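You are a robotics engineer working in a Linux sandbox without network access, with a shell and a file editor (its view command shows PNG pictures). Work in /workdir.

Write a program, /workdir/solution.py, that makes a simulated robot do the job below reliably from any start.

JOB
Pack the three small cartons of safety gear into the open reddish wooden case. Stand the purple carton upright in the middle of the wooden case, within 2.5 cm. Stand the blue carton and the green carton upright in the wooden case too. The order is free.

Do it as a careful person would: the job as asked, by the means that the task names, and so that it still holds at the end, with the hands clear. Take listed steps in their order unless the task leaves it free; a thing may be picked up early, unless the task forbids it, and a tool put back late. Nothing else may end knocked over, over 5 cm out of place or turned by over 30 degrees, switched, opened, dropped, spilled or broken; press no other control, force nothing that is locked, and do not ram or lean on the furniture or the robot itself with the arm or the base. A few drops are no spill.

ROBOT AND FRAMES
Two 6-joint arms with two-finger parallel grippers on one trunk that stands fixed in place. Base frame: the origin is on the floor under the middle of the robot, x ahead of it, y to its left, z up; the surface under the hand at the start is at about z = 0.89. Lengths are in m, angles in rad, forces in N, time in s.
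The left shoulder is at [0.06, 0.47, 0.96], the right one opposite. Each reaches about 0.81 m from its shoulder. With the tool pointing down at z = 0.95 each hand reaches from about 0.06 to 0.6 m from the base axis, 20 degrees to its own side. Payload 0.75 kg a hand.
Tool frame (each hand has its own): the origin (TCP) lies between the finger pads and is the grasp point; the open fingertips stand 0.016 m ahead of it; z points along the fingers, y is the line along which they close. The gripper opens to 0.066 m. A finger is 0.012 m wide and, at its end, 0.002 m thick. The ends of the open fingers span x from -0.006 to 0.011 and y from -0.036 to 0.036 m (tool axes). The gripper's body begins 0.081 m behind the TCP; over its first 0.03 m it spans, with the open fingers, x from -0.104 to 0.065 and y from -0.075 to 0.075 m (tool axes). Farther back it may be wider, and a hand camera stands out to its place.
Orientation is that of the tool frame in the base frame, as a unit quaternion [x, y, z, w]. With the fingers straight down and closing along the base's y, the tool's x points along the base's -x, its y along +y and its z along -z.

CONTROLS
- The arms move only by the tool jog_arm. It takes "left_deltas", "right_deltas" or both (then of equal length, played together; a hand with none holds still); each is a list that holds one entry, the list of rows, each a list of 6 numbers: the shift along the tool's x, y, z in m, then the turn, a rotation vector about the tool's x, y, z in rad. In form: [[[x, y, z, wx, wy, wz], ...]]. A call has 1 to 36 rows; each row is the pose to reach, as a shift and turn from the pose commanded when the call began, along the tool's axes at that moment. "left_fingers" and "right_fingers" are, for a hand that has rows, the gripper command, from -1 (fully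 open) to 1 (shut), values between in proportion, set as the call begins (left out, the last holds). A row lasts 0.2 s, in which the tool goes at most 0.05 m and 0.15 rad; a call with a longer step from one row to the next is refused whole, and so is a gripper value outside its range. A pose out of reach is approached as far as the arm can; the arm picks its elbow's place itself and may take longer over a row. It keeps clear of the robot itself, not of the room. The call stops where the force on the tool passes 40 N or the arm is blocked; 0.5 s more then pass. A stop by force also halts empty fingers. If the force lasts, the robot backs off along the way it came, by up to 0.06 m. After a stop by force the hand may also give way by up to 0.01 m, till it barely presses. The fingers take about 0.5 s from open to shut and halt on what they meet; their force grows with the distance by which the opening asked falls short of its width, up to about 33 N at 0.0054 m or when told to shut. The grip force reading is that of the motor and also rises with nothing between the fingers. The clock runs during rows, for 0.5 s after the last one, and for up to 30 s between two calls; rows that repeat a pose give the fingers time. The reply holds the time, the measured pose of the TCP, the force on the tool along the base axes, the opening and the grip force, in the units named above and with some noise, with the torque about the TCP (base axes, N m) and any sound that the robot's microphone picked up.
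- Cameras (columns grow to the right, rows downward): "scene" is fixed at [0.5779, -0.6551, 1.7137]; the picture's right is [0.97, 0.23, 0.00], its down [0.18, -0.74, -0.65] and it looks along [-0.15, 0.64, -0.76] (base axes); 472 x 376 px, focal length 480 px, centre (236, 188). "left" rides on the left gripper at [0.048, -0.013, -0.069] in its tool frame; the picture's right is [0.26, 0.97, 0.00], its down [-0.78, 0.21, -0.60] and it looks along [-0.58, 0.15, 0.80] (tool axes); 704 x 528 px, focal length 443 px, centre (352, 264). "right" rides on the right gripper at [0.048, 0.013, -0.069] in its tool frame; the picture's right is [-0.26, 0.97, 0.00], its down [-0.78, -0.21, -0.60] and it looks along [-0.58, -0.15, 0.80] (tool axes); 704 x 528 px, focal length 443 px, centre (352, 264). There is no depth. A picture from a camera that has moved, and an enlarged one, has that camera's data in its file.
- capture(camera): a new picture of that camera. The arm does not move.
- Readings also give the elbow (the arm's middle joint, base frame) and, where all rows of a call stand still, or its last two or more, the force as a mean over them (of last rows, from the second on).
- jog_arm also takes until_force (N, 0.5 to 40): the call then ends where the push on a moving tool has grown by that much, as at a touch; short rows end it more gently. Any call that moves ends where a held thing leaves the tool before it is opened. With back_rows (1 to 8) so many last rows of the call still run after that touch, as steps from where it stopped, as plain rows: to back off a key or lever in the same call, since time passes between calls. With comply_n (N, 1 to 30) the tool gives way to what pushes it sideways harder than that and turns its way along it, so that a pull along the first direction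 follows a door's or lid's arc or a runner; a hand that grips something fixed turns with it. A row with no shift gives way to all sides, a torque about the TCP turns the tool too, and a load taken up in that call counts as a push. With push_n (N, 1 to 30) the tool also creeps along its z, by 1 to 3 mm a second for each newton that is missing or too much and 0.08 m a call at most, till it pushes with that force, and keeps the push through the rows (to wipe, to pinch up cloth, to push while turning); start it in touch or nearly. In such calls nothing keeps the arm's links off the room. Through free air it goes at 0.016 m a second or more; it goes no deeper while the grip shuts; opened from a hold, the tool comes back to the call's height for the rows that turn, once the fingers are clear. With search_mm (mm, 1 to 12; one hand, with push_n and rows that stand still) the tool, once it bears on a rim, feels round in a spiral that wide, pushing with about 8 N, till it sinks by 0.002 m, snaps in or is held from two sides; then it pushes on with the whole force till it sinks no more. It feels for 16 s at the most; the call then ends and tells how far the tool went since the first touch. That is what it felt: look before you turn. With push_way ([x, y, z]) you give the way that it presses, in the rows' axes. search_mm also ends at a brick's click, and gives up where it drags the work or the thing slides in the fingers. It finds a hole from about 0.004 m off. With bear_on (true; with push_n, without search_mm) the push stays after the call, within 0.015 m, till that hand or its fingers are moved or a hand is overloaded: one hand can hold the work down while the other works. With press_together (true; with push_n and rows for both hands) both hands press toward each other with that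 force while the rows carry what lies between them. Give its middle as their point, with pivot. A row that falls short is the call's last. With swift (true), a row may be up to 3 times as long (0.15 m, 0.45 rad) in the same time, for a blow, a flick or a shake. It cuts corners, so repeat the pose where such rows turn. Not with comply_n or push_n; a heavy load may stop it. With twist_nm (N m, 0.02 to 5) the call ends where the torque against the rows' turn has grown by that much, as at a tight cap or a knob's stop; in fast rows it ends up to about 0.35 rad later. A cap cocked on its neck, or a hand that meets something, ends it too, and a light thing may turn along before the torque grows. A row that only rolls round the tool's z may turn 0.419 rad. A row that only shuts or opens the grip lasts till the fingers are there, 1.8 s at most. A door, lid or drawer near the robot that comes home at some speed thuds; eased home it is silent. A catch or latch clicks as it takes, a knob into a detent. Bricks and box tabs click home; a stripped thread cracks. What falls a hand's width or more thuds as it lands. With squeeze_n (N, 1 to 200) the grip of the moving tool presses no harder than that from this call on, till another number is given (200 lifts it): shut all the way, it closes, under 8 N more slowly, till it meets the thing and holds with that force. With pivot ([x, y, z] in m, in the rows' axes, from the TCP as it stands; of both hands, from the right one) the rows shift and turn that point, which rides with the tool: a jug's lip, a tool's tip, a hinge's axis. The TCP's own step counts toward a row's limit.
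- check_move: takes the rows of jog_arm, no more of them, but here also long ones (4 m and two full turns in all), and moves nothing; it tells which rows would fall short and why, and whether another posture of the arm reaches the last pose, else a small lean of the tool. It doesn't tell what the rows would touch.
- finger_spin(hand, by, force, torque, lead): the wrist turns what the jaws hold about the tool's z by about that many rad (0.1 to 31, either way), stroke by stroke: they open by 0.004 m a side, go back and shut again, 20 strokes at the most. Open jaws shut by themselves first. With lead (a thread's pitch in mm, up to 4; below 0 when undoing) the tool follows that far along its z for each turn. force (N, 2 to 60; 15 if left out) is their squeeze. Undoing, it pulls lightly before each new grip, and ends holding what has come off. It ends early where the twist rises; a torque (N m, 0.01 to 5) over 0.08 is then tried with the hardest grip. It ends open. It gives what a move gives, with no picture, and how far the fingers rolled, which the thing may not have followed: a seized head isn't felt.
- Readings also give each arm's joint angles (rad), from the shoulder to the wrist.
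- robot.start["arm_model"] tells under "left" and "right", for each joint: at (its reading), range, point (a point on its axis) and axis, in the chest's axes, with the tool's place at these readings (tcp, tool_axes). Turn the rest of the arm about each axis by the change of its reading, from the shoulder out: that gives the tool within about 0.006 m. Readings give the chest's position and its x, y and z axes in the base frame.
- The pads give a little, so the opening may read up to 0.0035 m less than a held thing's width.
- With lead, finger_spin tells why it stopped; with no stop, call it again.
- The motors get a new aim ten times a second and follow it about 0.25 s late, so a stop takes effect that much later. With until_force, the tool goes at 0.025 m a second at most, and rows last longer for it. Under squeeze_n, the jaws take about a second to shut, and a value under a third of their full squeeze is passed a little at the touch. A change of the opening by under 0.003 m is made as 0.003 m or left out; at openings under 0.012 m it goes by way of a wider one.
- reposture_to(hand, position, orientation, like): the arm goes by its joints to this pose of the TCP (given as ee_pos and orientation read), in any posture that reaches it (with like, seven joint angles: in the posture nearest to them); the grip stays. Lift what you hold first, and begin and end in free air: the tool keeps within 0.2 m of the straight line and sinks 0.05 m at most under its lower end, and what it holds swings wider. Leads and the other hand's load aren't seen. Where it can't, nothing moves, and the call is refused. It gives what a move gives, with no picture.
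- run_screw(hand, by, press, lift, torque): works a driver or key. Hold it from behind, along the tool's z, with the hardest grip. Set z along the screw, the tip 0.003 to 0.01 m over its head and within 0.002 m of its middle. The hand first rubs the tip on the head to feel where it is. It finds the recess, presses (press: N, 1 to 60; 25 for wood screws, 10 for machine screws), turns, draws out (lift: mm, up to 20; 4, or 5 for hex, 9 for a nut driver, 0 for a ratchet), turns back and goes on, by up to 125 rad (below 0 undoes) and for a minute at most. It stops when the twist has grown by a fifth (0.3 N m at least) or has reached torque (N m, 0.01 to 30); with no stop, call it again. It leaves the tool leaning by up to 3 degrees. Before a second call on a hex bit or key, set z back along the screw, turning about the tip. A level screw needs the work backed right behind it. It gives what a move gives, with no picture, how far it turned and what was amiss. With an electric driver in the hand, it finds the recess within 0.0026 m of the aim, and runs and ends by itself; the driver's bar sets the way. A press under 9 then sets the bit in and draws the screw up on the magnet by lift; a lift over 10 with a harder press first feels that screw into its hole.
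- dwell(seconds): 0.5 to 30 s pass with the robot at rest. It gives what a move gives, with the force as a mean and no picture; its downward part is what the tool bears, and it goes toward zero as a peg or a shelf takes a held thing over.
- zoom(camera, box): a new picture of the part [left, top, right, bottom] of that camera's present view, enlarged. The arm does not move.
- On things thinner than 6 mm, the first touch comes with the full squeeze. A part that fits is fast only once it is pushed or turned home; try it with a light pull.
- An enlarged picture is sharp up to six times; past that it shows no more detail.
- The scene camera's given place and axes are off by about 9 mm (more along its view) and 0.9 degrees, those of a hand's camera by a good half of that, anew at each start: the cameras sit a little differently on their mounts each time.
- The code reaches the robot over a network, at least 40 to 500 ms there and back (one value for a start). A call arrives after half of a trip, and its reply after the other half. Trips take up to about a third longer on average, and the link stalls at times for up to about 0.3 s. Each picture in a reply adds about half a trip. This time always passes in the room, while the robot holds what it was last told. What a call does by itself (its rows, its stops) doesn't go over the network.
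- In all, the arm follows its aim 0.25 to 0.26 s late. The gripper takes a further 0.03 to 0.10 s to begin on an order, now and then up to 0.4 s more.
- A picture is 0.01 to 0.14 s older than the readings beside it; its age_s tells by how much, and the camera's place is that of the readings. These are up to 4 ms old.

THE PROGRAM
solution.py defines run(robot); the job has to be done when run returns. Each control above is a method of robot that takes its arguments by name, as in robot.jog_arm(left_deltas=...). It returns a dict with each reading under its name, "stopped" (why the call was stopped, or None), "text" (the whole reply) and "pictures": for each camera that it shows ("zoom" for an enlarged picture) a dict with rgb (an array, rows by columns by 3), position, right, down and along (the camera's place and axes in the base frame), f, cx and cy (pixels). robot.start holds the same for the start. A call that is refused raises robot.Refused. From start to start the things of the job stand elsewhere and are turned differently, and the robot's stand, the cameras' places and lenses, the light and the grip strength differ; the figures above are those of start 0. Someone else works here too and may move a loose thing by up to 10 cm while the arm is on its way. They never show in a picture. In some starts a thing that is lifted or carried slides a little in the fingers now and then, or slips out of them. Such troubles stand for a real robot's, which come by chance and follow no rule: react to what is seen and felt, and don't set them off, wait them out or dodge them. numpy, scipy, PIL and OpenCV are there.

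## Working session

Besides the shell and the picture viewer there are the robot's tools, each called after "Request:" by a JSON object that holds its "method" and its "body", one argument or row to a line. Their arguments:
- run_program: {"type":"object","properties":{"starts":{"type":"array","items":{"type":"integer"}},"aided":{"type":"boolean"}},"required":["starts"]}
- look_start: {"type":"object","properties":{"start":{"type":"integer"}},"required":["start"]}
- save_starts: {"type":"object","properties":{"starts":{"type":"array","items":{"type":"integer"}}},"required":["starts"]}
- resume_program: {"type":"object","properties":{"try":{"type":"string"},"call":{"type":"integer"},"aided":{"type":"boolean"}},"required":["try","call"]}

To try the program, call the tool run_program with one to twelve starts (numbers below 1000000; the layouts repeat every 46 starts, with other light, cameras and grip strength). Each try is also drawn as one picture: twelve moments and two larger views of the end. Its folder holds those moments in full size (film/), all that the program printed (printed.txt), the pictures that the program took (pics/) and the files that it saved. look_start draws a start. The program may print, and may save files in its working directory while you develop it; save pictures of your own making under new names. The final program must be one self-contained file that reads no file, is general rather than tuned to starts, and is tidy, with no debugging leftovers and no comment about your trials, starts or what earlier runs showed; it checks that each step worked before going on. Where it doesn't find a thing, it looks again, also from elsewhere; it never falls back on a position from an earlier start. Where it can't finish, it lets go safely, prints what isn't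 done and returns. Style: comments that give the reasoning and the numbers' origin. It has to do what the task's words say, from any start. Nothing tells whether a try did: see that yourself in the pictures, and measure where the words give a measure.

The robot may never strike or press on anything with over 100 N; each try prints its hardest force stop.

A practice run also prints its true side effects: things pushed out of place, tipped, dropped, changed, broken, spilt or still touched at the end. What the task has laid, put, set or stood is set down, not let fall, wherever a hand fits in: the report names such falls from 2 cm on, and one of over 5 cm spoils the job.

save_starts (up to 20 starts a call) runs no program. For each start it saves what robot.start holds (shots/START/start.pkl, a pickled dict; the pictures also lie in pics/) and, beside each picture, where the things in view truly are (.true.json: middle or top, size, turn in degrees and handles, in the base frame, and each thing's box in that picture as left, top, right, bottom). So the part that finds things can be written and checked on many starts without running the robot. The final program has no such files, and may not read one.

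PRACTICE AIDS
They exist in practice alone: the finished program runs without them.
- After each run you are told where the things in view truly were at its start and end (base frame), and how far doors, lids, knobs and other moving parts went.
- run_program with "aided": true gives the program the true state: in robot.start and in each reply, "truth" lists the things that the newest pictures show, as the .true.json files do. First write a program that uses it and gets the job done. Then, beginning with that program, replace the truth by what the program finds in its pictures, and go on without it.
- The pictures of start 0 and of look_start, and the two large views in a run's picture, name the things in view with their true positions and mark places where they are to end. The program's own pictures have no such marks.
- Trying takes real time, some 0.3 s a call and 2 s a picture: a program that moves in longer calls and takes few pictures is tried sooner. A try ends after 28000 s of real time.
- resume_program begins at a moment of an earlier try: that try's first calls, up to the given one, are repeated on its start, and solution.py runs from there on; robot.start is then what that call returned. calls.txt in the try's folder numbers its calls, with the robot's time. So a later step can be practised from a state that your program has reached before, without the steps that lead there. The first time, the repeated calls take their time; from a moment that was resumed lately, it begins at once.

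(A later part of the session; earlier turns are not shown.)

```bash
cd /workdir; cat src/2_vision.py
```

```text
# -------------------------------------------------------------------------------- seeing

def chroma(rgb):
    """Log ratios red/green and blue/green, which shade changes little, and log brightness.
    The 6 added to each channel keeps the grain of dark pixels from counting as colour."""
    level = np.log(rgb + np.float32(6))
    return level[..., 0] - level[..., 1], level[..., 2] - level[..., 1], level.mean(-1)


def tint(rgb, name):
    """Above zero where a colour is the thing's. Grey and plywood lie along a line from
    (0, 0) to (0.5, -0.9) in the two ratios; each bound runs between that line and the thing."""
    r, b, light = chroma(rgb)
    if name == "green":
        return -r - 0.25 * b - 0.15
    if name == "purple":
        return np.minimum(np.minimum(r + b - 0.38, b + 0.15), r - 0.2)
    if name == "blue":
        return np.minimum(np.minimum(b - r - 0.07, 0.5 - r - b), 0.15 - r)
    # Both woods redden in the shade, so the case's bound moves with the brightness.
    return np.minimum(r + 0.25 * b - 0.35 + 0.075 * (light - 3.9), -b - 0.15)


def box_edges():
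    """The unit box's twelve edges: both ends and the normals of the two faces that meet."""
    rows = []
    for axis, a, b in itertools.product(range(3), (1, -1), (1, -1)):
        one, two = a * np.eye(3)[(axis + 1) % 3], b * np.eye(3)[(axis + 2) % 3]
        along = np.cross(one, two)
        rows.append(((one + two - along) / 2, (one + two + along) / 2, one, two))
    return np.array(rows).transpose(1, 0, 2)


EDGE_FROM, EDGE_TO, FACE_A, FACE_B = box_edges()


def outline_signs(view, size):
    """Per edge: 0 unless just one of its faces is seen, else the sense in which it runs round
    the outline. A view is a thing's pose in the camera's frame."""
    eye = -np.einsum("...ij,...i->...j", view[..., :3, :3], view[..., :3, 3])
    return ((eye @ FACE_B.T > np.abs(FACE_B) @ size / 2).astype(int)
            - (eye @ FACE_A.T > np.abs(FACE_A) @ size / 2))


def blocked(points, boxes):
    """Which points (camera frame) lie behind one of the boxes (view, size)."""
    hit = np.zeros(len(points), bool)
    for view, size in boxes:
        back = inv(view)
        eye, ray = back[:3, 3], points @ back[:3, :3].T + 1e-9
        a, b = (-size / 2 - eye) / ray, (size / 2 - eye) / ray
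        enter, leave = np.minimum(a, b).max(1), np.maximum(a, b).min(1)
        hit |= (enter < leave) & (leave > 0) & (enter < 1 - 0.004 / norm(points, axis=1))
    return hit


def best_sample(score, spread, rng, rounds=8, count=250):
    """Cross-entropy search: the step that scores best, drawn at first with this covariance."""
    mean = np.zeros(6)
    for _ in range(rounds):
        steps = rng.multivariate_normal(mean, spread, count, check_valid="ignore")
        steps[0] = mean
        best = steps[np.argsort(-score(steps))[:count // 10]]
        spread = (best - mean).T @ (best - mean) / len(best) + 0.03 * spread
        mean = best.mean(0)
    return mean


class Match(namedtuple("Match", "points normals pixels weights")):
    """Model points, each with the outward normal and the pixel of the edge found for it."""

    def misses(self, picture, view):
        return ((picture.project(apply(view, self.points)) - self.pixels) * self.normals).sum(-1)

    def normal_equations(self, picture, view):
        miss = self.misses(picture, view)
        slope = (self.misses(picture, view @ to_pose(1e-5 * np.eye(6))) - miss) / 1e-5
        return (slope * self.weights) @ slope.T, (slope * self.weights) @ miss


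# view: the fitted pose. surprise: its squared distance from the expected one, in sigmas.
# agree: share of the outline in sight that lies on an edge. whole: share of all the outline
# that does. clash: share of the area that is plywood inside it, or its colour just outside.
Fit = namedtuple("Fit", "view match surprise agree whole clash")


class Picture:
    """One picture, with what is needed to lay a box's or the fingers' outline over it."""

    def __init__(self, shot):
        self.rgb = shot["rgb"].astype(np.float32)
        self.soft = cv2.GaussianBlur(self.rgb, (0, 0), 1.0)
        self.f = shot["f"]
        self.centre = np.array([shot["cx"], shot["cy"]]) - 0.5
        self.height, self.width = self.rgb.shape[:2]
        self.hidden = np.zeros((self.height, self.width), bool)
        self.rng = np.random.default_rng(0)

    def project(self, points):
        return points[..., :2] / np.maximum(points[..., 2:], 0.005) * self.f + self.centre

    def inside(self, pixels, border=5):
        return ((pixels > border) & (pixels < [self.width - border, self.height - border])).all(-1)

    @staticmethod
    def sample(image, pixels):
        pixels = np.atleast_2d(pixels.T).T.astype(np.float32)
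        return cv2.remap(image, pixels.reshape(len(pixels), -1, 2), None, cv2.INTER_LINEAR,
                         borderMode=cv2.BORDER_REPLICATE)

    def at(self, mask, pixels):
        spot = np.clip(np.round(pixels), 0, [self.width - 1, self.height - 1]).astype(int)
        return mask[spot[..., 1], spot[..., 0]]

    def fill(self, points):
        """Mask of the convex body with these corners (camera frame)."""
        mask = np.zeros((self.height, self.width), np.uint8)
        points = points[points[:, 2] > 0.005]
        if len(points) > 2:
            corners = np.round(np.clip(self.project(points), -2e4, 2e4)).astype(np.int32)
            cv2.fillConvexPoly(mask, cv2.convexHull(corners), 1)
        return mask

    def fill_box(self, view, size):
        along = np.linspace(0, 1, 12)[:, None, None]
        return self.fill(apply(view, ((EDGE_FROM + along * (EDGE_TO - EDGE_FROM)) * size).reshape(-1, 3)))

    def hide_fingers(self, view, opening, margin):
        mask = np.zeros((self.height, self.width), np.uint8)
        for side in (1, -1):
            corners = []
            for z in np.linspace(0.0164, -0.075, 14):
                low, high, inner, outer = finger_section(z, opening)
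                corners += [(x, side * y, z) for x in (low, high) for y in (inner, outer)]
            mask |= self.fill(apply(view, np.array(corners)))
        self.hidden = cv2.dilate(mask, np.ones((2 * margin + 1,) * 2)) > 0

    def sort_colours(self):
        """A mask for each thing, one for plywood and one for the robot's grey and black."""
        self.masks = {}
        speck = np.ones((2, 2) if self.width < 500 else (4, 4))
        for name in THINGS:
            mask = ((tint(self.soft, name) > 0) & ~self.hidden).astype(np.uint8)
            mask = cv2.morphologyEx(mask, cv2.MORPH_OPEN, speck)
            if name != "case":
                # A carton is convex, so the hull of its colour takes in its white labels.
                joined = cv2.morphologyEx(mask, cv2.MORPH_CLOSE, np.ones((5, 5)))
                for blob in cv2.findContours(joined, cv2.RETR_EXTERNAL, cv2.CHAIN_APPROX_SIMPLE)[0]:
                    cv2.fillConvexPoly(mask, cv2.convexHull(blob), 1)
            self.masks[name] = mask > 0
        rest = ~np.any([*self.masks.values(), self.hidden], axis=0)
        self.wood = rest & (chroma(self.soft)[1] < -0.3) & (self.soft.max(-1) > 50)
        self.grey = rest & ~self.wood
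        self.blobs = {name: cv2.connectedComponentsWithStats(mask.astype(np.uint8))[1:]
                      for name, mask in self.masks.items()}
        self.sums = {}

    def cover(self, name, views):
        """How well each view covers the thing's colour and spares the bench. Anything else
        might stand in front of it and counts little. By Green's theorem the sum over the
        area is taken along the outline alone, from sums along the rows."""
        if name not in self.sums:
            worth = np.where(self.masks[name], 1, np.where(self.wood, -0.8, -0.15 * ~self.hidden))
            self.sums[name] = np.pad(np.cumsum(worth, 1), ((0, 0), (1, 0)))
        size = SIZE[name]
        a, b = (self.project(apply(views, end * size)) for end in (EDGE_FROM, EDGE_TO))
        top, bottom = (np.clip(end[..., 1], -0.5, self.height - 0.5) for end in (a, b))
        y = top[..., None] + (bottom - top)[..., None] * np.linspace(0.05, 0.95, 10)
        slant = (b[..., 0] - a[..., 0]) / (b[..., 1] - a[..., 1] + 1e-9)
        x = a[..., :1] + (y - a[..., 1:]) * slant[..., None]
        sums = self.sums[name][np.clip(y + 0.5, 0, self.height - 1).astype(int),
                               np.clip(x + 1, 0, self.width).astype(int)].mean(-1)
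        return (sums * (bottom - top) * outline_signs(views, size)).sum(-1)

    def outline(self, name, view, screens):
        """Points on the box's outline, about 5 px apart, that the picture could show; their
        outward normals; and the share of the whole outline that each stands for."""
        size = SIZE[name]
        bevel = 0.003 if name == "case" else 0.001      # the edges are slightly rounded
        eye = inv(view)[:3, 3]
        points, normals, shares = [np.zeros((0, 3))], [np.zeros((0, 2))], [np.zeros(0)]
        edges = np.flatnonzero(outline_signs(view, size))
        for edge in edges:
            a, b = EDGE_FROM[edge] * (size - 2 * bevel), EDGE_TO[edge] * (size - 2 * bevel)
            out = np.cross(b - a, a - eye)
            out *= np.sign(out @ (FACE_A[edge] + FACE_B[edge])) / norm(out)
            line = np.linspace(a, b, 150)[5:-5] + bevel * out
            seen = apply(view, line)
            pixels = self.project(seen)
            fine = (seen[:, 2] > 0.015) & self.inside(pixels)
            if fine.sum() < 2:
                continue
            run = norm(pixels[fine] - pixels[fine][0], axis=1)
            _, first, count = np.unique(run // 5, return_index=True, return_counts=True)
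            normal = (view[:3, :3] @ out)[:2]
            points.append(line[fine][first])
            normals.append(np.tile(normal / norm(normal), (len(first), 1)))
            shares.append(count / len(line) / len(edges))
        points, normals, shares = map(np.concatenate, (points, normals, shares))
        seen = apply(view, points)
        free = ~blocked(seen, screens) & ~self.at(self.hidden, self.project(seen))
        return points[free], normals[free], shares[free]

    def finger_outline(self, view, opening):
        """The same for the three straight edges that bound each finger in its own camera."""
        points, normals = [], []
        for side in (1, -1):
            (x0, x1, y0, y1), (u0, u1, v0, v1) = (finger_section(z, opening) for z in (0.0164, -0.015))
            middle = self.project(apply(view, np.array([[0, side * (y0 + 0.004), -0.01]])))[0]
            for a, b, count in (([x1, y1, 0.0164], [u1, v1, -0.015], 18),
                                ([x1, y0, 0.0164], [x0, y0, 0.0164], 7),
                                ([x0, y0, 0.0164], [u0, v0, -0.015], 18)):
                line = np.linspace(a, b, count)[1:-1] * [1, side, 1]
                ends = self.project(apply(view, line[[0, -1]]))
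                normal = (ends[1] - ends[0])[::-1] * [1, -1]
                points.append(line)
                normals += [normal * np.sign(normal @ (ends[0] - middle)) / norm(normal)] * len(line)
        points = np.concatenate(points)
        return points, np.array(normals), np.full(len(points), 1 / len(points))

    def find_edges(self, name, pixels, normals, reach):
        """Along each normal, the nearby pixel where the thing's colour ends."""
        offsets = np.arange(-reach - 4, reach + 5)
        lines = pixels[:, None] + normals[:, None] * offsets[:, None]
        colours = np.mean([self.sample(self.rgb, lines + k * (normals[:, ::-1] * [1, -1])[:, None])
                           for k in range(-2, 3)], axis=0)

        def moved(values, by):
            return values[:, 4 + by:len(offsets) - 4 + by]

        root = np.sqrt(colours + 6)
        slope = np.pad(norm(root[:, 2:] - root[:, :-2], axis=2), ((0, 0), (1, 1)))
        own = np.log(75 / (colours.max(-1) + 10)) / 2 if name == "fingers" else tint(colours, name)
        inner = np.max([moved(own, -k) for k in (1, 2, 3)], axis=0)
        outer = np.minimum(moved(own, 2) + moved(own, 3), moved(own, 3) + moved(own, 4)) / 2
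        before, peak, after = (moved(slope, k) for k in (-1, 0, 1))
        ends = (inner - outer > 0.08) & (peak >= before) & (peak >= after)
        if name != "fingers":
            ends &= (inner > -0.02) & (outer < 0.02)
        merit = (ends * np.minimum(inner - outer, 0.4) * np.sqrt(peak)
                 * np.exp(-0.5 * (offsets[4:-4] / reach) ** 2))
        best = np.arange(len(pixels)), merit.argmax(1)
        fraction = (after - before)[best] / np.maximum(2 * (2 * peak - before - after)[best], 1e-3)
        edges = pixels + normals * (offsets[4:-4][best[1]] + np.clip(fraction, -1, 1))[:, None]
        found = (merit[best] > 0.03) & self.inside(edges, 2)
        return edges, found & ~self.at(self.hidden, edges + 2 * normals)

    def refine(self, name, expected, spread, step, outline):
        """Draw the outline onto the picture's edges, starting at expected @ step."""
        prior = inv(spread)
        for reach in (10, 6, 4, 3):
            view = expected @ to_pose(step)
            points, normals, shares = outline(view)
            if len(points) < 8:
                return None
            pixels = self.project(apply(view, points))
            edges, found = self.find_edges(name, pixels, normals, reach)
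            match = Match(points, normals, edges, None)
            for _ in range(3):
                # Neighbouring points share their errors, so each counts as good to 2 px only.
                miss = match.misses(self, view)
                match = match._replace(weights=found / (1 + (3 * miss / reach) ** 2) ** 2 / 2 ** 2)
                stiffness, pull = match.normal_equations(self, view)
                step = step - np.linalg.solve(stiffness + prior, pull + prior @ step)
                view = expected @ to_pose(step)
        on_edge = found & (np.abs(match.misses(self, view)) < 1.5)
        in_sight = on_edge | (name == "fingers")
        if name != "fingers":
            # Grey well inside the outline is most likely an arm in front of the thing.
            in_sight |= ~(self.at(self.grey, pixels - 3 * normals) & self.at(self.grey, pixels - 6 * normals))
        if on_edge.sum() < 8:
            return None
        return Fit(view, match, step @ prior @ step, on_edge.sum() / in_sight.sum(),
                   shares[on_edge].sum(), 0 if name == "fingers" else self.clash(name, view))

    def clash(self, name, view):
        area = self.fill_box(view, SIZE[name])
        core = cv2.erode(area, np.ones((5, 5))) > 0
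        labels = self.blobs[name][0]
        own = np.isin(labels, np.unique(labels[core & self.masks[name]]))
        spilt = own & (cv2.dilate(area, np.ones((7, 7))) == 0)
        wrong = (core & self.wood).sum() + spilt.sum()
        return wrong / max(wrong + (own & ~spilt).sum(), 1)

    def fit(self, name, expected, spread, screens):
        """Fit a box that is expected at a view, with this covariance: by area, then by edges."""
        scale = 0.3 * np.sqrt(self.masks[name].sum() + 400)
        prior = inv(spread)

        def score(steps):
            return (self.cover(name, expected @ to_pose(steps))
                    - 0.5 * scale * np.einsum("ni,ij,nj->n", steps, prior, steps))

        step = best_sample(score, 2 * spread, self.rng)
        return self.refine(name, expected, spread, step, lambda view: self.outline(name, view, screens))

    def fit_fingers(self, expected, spread, opening):
        dark = -cv2.GaussianBlur(np.log(self.rgb.max(-1) + 10), (0, 0), 3)
        points, normals, _ = self.finger_outline(expected, opening)

        def score(steps):
            pixels = self.project(apply(expected @ to_pose(steps), points))
            contrast = self.sample(dark, pixels - 5 * normals) - self.sample(dark, pixels + 5 * normals)
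            return np.clip(contrast, -0.3, 0.8).sum(1)

        step = best_sample(score, 2 * spread, self.rng, count=600)
        return self.refine("fingers", expected, spread, step,
                           lambda view: self.finger_outline(view, opening))
```

```bash
cd /workdir; cat src/3_world.py; cat dev/t4.py; cat dev/col.py; cat dev/mont.py
```

```text
# -------------------------------------------------------------------------- the estimate

# The three ways in which a carton can rest: upright, on its narrow side and flat.
POSTURES = (np.eye(4), turn("y", np.pi / 2), turn("x", np.pi / 2))
# Sigmas of a thing's pose, along and about the base's axes: one that rests somewhere near ...
RESTING = np.array([0.03, 0.03, 0.0005, 0.003, 0.003, 20 * DEG])
# ... and, in the tool's axes, one between the pads, which fix y and the turns about x and z.
HELD = np.array([0.008, 0.0015, 0.008, 2 * DEG, 8 * DEG, 2 * DEG])


class World:
    """Kalman filter over the things' poses and the robot's errors, six numbers to a block.

    A thing's block is a small step about its middle, along the axes of the base or of the
    hand that holds it. "play" is what constant joint errors leave unexplained of a hand's
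    pose; it starts afresh with each picture.
    """

    def __init__(self, start):
        blocks = ["scene", "play", *THINGS] + [(kind, hand) for kind in ("joints", "mount") for hand in SIDE]
        self.slot = {block: slice(6 * k, 6 * k + 6) for k, block in enumerate(blocks)}
        self.mean = np.zeros(6 * len(blocks))
        self.spread = np.zeros((len(self.mean),) * 2)
        self.anchor = dict.fromkeys(THINGS)
        self.holder = dict.fromkeys(THINGS)
        self.calibrated = dict.fromkeys(SIDE, False)
        self.given = {camera: self.stated_pose(shot) for camera, shot in start["pictures"].items()}
        self.joints, self.opening = {}, {}
        self.read(start)
        # The cameras' sigmas are the stated ones. The stated 2 to 6 degrees of the hand arise
        # mostly in the three small joints of the wrist.
        self.reset("scene", [0.007, 0.007, 0.011] + [0.7 * DEG] * 3)
        for hand in SIDE:
            self.given[hand] = inv(forward(hand, self.joints[hand])) @ self.given[hand]
            self.reset(("mount", hand), [0.004, 0.004, 0.006] + [0.4 * DEG] * 3)
            self.reset(("joints", hand), np.array([0.9, 0.9, 1.0, 2.2, 2.2, 2.5]) * DEG)

    @staticmethod
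    def stated_pose(shot):
        pose = shift(shot["position"])
        pose[:3, :3] = Rotation.from_matrix(np.c_[shot["right"], shot["down"], shot["along"]]).as_matrix()
        return pose

    def read(self, reply):
        for hand in SIDE:
            if hand + "_joint angles" in reply:
                self.joints[hand] = joints_of(hand, reply)
                self.opening[hand] = reply[hand + "_opening"]

    def reset(self, block, sigmas):
        slot = self.slot[block]
        self.mean[slot] = 0
        self.spread[slot, :] = self.spread[:, slot] = 0
        self.loosen(block, sigmas)

    def loosen(self, block, sigmas):
        slot = self.slot[block]
        self.spread[slot, slot] += np.diag(np.square(sigmas))

    def block(self, block, state=None):
        return (self.mean if state is None else state)[..., self.slot[block]]

    def tool(self, hand, state=None):
        """Where the hand truly is."""
        return forward(hand, self.joints[hand] + self.block(("joints", hand), state))

    def camera(self, camera, state=None):
        if camera == "scene":
            return self.given[camera] @ to_pose(self.block("scene", state))
        return (self.tool(camera, state) @ to_pose(self.block("play", state)) @ self.given[camera]
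                @ to_pose(self.block(("mount", camera), state)))

    def local(self, name, state=None):
        """A thing's pose in the frame of the base, or of the hand that holds it."""
        middle = self.anchor[name][:3, 3]
        return shift(middle) @ to_pose(self.block(name, state)) @ shift(-middle) @ self.anchor[name]

    def pose(self, name, state=None):
        if self.holder[name] is None:
            return self.local(name, state)
        return (self.tool(self.holder[name], state) @ to_pose(self.block("play", state))
                @ self.local(name, state))

    def known(self):
        return [name for name in THINGS if self.anchor[name] is not None]

    def standing(self, but=None):
        return {name: self.pose(name) for name in self.known() if name != but and not self.holder[name]}

    def view(self, camera, name, state=None):
        if name == "fingers":
            return inv(self.given[camera] @ to_pose(self.block(("mount", camera), state)))
        return inv(self.camera(camera, state)) @ self.pose(name, state)

    def linearise(self, camera, name, state):
        """A thing's view, and how that changes with the state."""
        view = self.view(camera, name, state)
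        nudged = self.view(camera, name, state + 1e-5 * np.eye(len(state)))
        return view, to_step(inv(view) @ nudged).T / 1e-5

    def expect(self, camera, name):
        view, slope = self.linearise(camera, name, self.mean)
        return view, slope @ self.spread @ slope.T + 1e-8 * np.eye(6)

    def absorb(self, camera, name, picture, fit):
        """Iterated Kalman update with the edges of a fit."""
        stiffness, pull = fit.match.normal_equations(picture, fit.view)
        state = self.mean
        for _ in range(3):
            view, slope = self.linearise(camera, name, state)
            gain = self.spread @ slope.T @ inv(np.eye(6) + stiffness @ slope @ self.spread @ slope.T)
            off = to_step(inv(fit.view) @ view) - slope @ (state - self.mean)
            state = self.mean - gain @ (pull + stiffness @ off)
        self.mean = state
        self.spread = self.spread - gain @ stiffness @ slope @ self.spread
        self.spread = (self.spread + self.spread.T) / 2

    def rest(self, name, pose, sigmas=RESTING):
        """Take a thing to rest at about this pose, squarely on the bench or the case's floor."""
        pose = pose.copy()
        axis = np.abs(pose[2, :3]).argmax()
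        lean = np.cross(pose[:3, axis] * np.sign(pose[2, axis]), [0, 0, 1])
        spin = Rotation.from_rotvec(lean * np.arcsin(min(norm(lean), 1)) / (norm(lean) + 1e-12))
        pose[:3, :3] = spin.as_matrix() @ pose[:3, :3]
        packed = name != "case" and "case" in self.known() and in_case(self.pose("case"), pose[:3, 3])
        pose[2, 3] = (FLOOR if packed else BENCH) + half_height(pose, SIZE[name])
        self.anchor[name], self.holder[name] = pose, None
        self.reset(name, sigmas)

    def hold(self, name, hand):
        """Take a carton to be gripped: the pads have centred it and squared it to themselves."""
        pose = inv(self.tool(hand)) @ self.pose(name)
        pose[:3, :3] = Rotation.align_vectors([[0, np.sign(pose[1, 1]), 0]],
                                              [pose[:3, 1]])[0].as_matrix() @ pose[:3, :3]
        pose[1, 3] = 0
        self.anchor[name], self.holder[name] = pose, hand
        self.reset(name, HELD)

    def forget(self, name):
        self.anchor[name] = self.holder[name] = None

    def screens(self, camera, name):
        """The boxes that may hide part of a thing from this camera."""
        boxes = []
        for other in self.known():
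            if other != name:
                view = self.view(camera, other)
                boxes += case_walls(view) if other == "case" else [(view, CARTON)]
        return [(view, size + 0.003) for view, size in boxes]

    def observe(self, camera, shot):
        """Bring the estimate up to date with a picture; returns the things that it confirms."""
        picture = Picture(shot)
        self.reset("play", [0.001] * 3 + [0.2 * DEG] * 3)
        for name in CARTONS:
            if self.holder[name]:
                self.loosen(name, HELD * [0.7, 0.2, 0.7, 0.2, 0.7, 0.2])    # it may have slid
        if camera != "scene":
            # The joints' errors drift a little with posture and load.
            self.loosen(("joints", camera), np.array([0.03, 0.04, 0.05, 0.12, 0.12, 0.12]) * DEG)
            self.calibrate(camera, picture)
            picture.hide_fingers(self.view(camera, "fingers"), self.opening[camera],
                                 5 if self.calibrated[camera] else 25)
        picture.sort_colours()
        order = sorted(THINGS, key=lambda name: -picture.masks[name].sum())
        seen = [name for name in order if name in self.known() and self.follow(camera, name, picture)]
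        for name in order:
            if name not in seen and not self.holder[name]:
                if self.search(camera, name, picture):
                    seen.append(name)
                elif name in self.known() and self.vacated(camera, name, picture):
                    self.forget(name)
        self.mean[self.slot["play"]] = 0
        return seen

    def calibrate(self, hand, picture):
        """The open fingers' outline tells how the camera sits on the hand."""
        if not self.calibrated[hand] and self.opening[hand] > JAWS - 0.002:
            fit = picture.fit_fingers(*self.expect(hand, "fingers"), JAWS)
            if fit and fit.agree > 0.8 and fit.surprise < 30:
                self.absorb(hand, "fingers", picture, fit)
                self.calibrated[hand] = True

    def follow(self, camera, name, picture):
        """Look for a thing where it is expected. Chance exceeds a surprise of 25 (six degrees
        of freedom) less than once in a thousand times; beyond that the thing has moved."""
        if picture.masks[name].sum() < 40:
            return False
        fit = picture.fit(name, *self.expect(camera, name), self.screens(camera, name))
        if not fit or fit.surprise > 25 or fit.agree < 0.6 or fit.clash > 0.15 or fit.whole < 0.12:
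            return False
        self.absorb(camera, name, picture, fit)
        return True

    def search(self, camera, name, picture):
        """Look for a thing wherever its colour shows on the bench. A new pose is taken only
        if much of the outline is seen and no other pose explains the picture as well."""
        eye = self.camera(camera)
        _, stats, centres = picture.blobs[name]
        before = self.anchor[name], self.mean.copy(), self.spread.copy()
        sigmas = RESTING * ([2, 2, 1, 1, 1, 1] if name == "case" else [1, 1, 8, 1, 1, 1])
        spots = []
        for blob in 1 + np.argsort(-stats[1:, cv2.CC_STAT_AREA])[:4]:
            ray = eye[:3, :3] @ np.r_[(centres[blob] - picture.centre) / picture.f, 1]
            depth = (BENCH + 0.05 - eye[2, 3]) / min(ray[2], -1e-3)
            spot = eye[:3, 3] + depth * ray
            # In the arms' range, and showing at least half as much as the smallest face.
            area = stats[blob, cv2.CC_STAT_AREA] * (depth / picture.f) ** 2
            if 0.1 < spot[0] < 0.95 and abs(spot[1]) < 0.8 and area > np.sort(SIZE[name])[:2].prod() / 2:
                spots.append(spot)
        fits = []
        for posture in POSTURES[:1 if name == "case" else 3]:
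            for spot, yaw in itertools.product(spots, np.arange(4) * np.pi / 4):
                self.rest(name, shift(spot) @ turn("z", yaw) @ posture, sigmas)
                fit = picture.fit(name, *self.expect(camera, name), self.screens(camera, name))
                if fit and fit.surprise < 30 and fit.clash < 0.12:
                    fits.append((fit.agree * np.sqrt(fit.whole) - fit.clash, fit))
        self.anchor[name], self.mean, self.spread = before
        if not fits:
            return False
        merit, best = max(fits, key=lambda entry: entry[0])
        rival = max((other for other, fit in fits if self.differ(fit.view, best.view)), default=0)
        if best.agree < 0.7 or best.whole < 0.4 or rival > 0.9 * merit:
            return False
        self.rest(name, eye @ best.view)
        self.absorb(camera, name, picture, best)
        return True

    @staticmethod
    def differ(one, other):
        """Whether two poses of a box differ by more than noise and the box's symmetry."""
        between = inv(one) @ other
        return norm(between[:3, 3]) > 0.03 or np.abs(np.diag(between)[:3]).min() < np.cos(20 * DEG)

    def vacated(self, camera, name, picture):
        """Whether the picture shows bare wood where the thing was thought to be."""
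        inner = np.array(list(itertools.product(np.linspace(-0.4, 0.4, 5), repeat=3))) * SIZE[name]
        points = apply(self.view(camera, name), inner)
        pixels = picture.project(points)
        pixels = pixels[(points[:, 2] > 0.02) & picture.inside(pixels)
                        & ~blocked(points, self.screens(camera, name))]
        bare = picture.wood if name == "case" else picture.wood | picture.masks["case"]
        count, own = picture.at(bare, pixels).sum(), picture.at(picture.masks[name], pixels).sum()
        return count > 25 and count > 0.4 * (count + own)

import sys,pickle,time;sys.path.insert(0,'dev')
from core import *
from col import truth
np.set_printoptions(precision=1,suppress=True,linewidth=170)
def err(W,n,x):
    P=W.pose(n);d=(P[:3,3]-x['centre'])*1000
    return f"{n[0]}({d[0]:.0f},{d[1]:.0f},{d[2]:.0f};{(np.degrees(yaw_of(P))-x['yaw']+90)%180-90:.0f}{'' if abs(P[2,2])>.9 else ' LYING'})"
for s in map(int,sys.argv[1:]):
    d=pickle.load(open(f'shots/{s}/start.pkl','rb'));tr=truth(s);W=World(d);t0=time.time();o=[]
    for c in ('scene','left','right'): o.append(''.join(n[0] for n in W.observe(c,d['pictures'][c])))
    print(s,o,list(W.calibrated.values()),' '.join(err(W,n,tr[n]) if n in tr else n for n in W.known()),round(time.time()-t0,1),flush=True)
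import sys;sys.path.insert(0,'dev')
from kin import *
import json,cv2
from scipy.optimize import least_squares
import itertools
NAMES={'box of mask filters':'purple','box of nitrile gloves':'blue','box of lens wipes':'green','cherry box':'case'}
def truth(s):
    o={}
    for c in ('scene','left','right'):
        for x in json.load(open(f'shots/{s}/pics/000_{c}.true.json'))['things']:
            if x['name'] in NAMES and 'centre' in x: o[NAMES[x['name']]]=x
    return o
SG=np.array(list(itertools.product((-.5,.5),repeat=3)))
def corners(x): return (SG*x['size'])@rz(np.radians(x['yaw'])).T+x['centre']
def camT(p): return T(np.c_[p['right'],p['down'],p['along']],p['position'])
def proj(p,C,P):
    v=(P-C[:3,3])@C[:3,:3];return v[:,:2]/v[:,2:]*p['f']+[p['cx'],p['cy']]
def ex(v): return T(Ro.from_rotvec(v[3:]).as_matrix(),v[:3])
def boxcam(p,things):
    H,W=p['rgb'].shape[:2]
    def res(v):
        r=list(v[:3]/.01)+list(v[3:]/.03)
        for x in things:
            if 'size' in x and 'centre' in x and 'box' in x and x['name'] in NAMES:
                u=proj(p,camT(p)@ex(v),corners(x));b=np.r_[u.min(0),u.max(0)]
                for k in range(4):
                    if 0<x['box'][k]<(W,H)[k%2]: r.append((b[k]-x['box'][k])/.6)
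        return r
    o=least_squares(res,np.zeros(6),x_scale=.01);return o.x,np.abs(o.fun[6:]).max() if len(o.fun)>6 else 0
if __name__=='__main__':
  out=[]
  for s in range(46):
    d=pickle.load(open(f'shots/{s}/start.pkl','rb'));p=d['pictures']['scene']
    th=json.load(open(f'shots/{s}/pics/000_scene.true.json'))['things']
    v,e=boxcam(p,th);C=camT(p)@ex(v)
    im=p['rgb'].astype(float);line=f'{s} {(v[:3]*1000).round()} {np.degrees(v[3:]).round(1)} {e:.1f} '
    hsv=cv2.cvtColor((cv2.GaussianBlur(im,(0,0),1)/255).astype(np.float32),cv2.COLOR_RGB2HSV)
    for n,x in truth(s).items():
        m=np.zeros(im.shape[:2],np.uint8);cv2.fillConvexPoly(m,cv2.convexHull(proj(p,C,corners(x)).astype(np.int32)),1);m=cv2.erode(m,np.ones((5,5)))>0
        h=hsv[m];h=h[h[:,1]>.3]
        if n!='case': h=h[(h[:,0]>60)&(h[:,0]<345)]
        if len(h): line+=f"| {n[0]} H{np.percentile(h[:,0],[10,50,90]).round().astype(int)} S{np.median(h[:,1]):.2f}"
    h=hsv.reshape(-1,3);h=h[(h[:,1]>.35)&(h[:,2]>.3)&(h[:,0]>22)&(h[:,0]<60)]
    print(line,'| bench',np.percentile(h[:,0],[10,50,90]).round(),np.median(h[:,1]).round(2))
import sys,glob
from PIL import Image,ImageDraw
def mont(files,out,w=4,size=(469,352)):
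    n=len(files);im=Image.new('RGB',(size[0]*w,size[1]*((n+w-1)//w)))
    for k,f in enumerate(files):
        a=Image.open(f).convert('RGB');a.thumbnail(size) if a.size[0]>size[0] or a.size[1]>size[1] else None
        ImageDraw.Draw(a).text((5,5),f.split('/')[-1],fill='cyan');im.paste(a,(size[0]*(k%w),size[1]*(k//w)))
    im.save(out)
if __name__=='__main__': mont(sys.argv[3:],sys.argv[1],int(sys.argv[2]))
```

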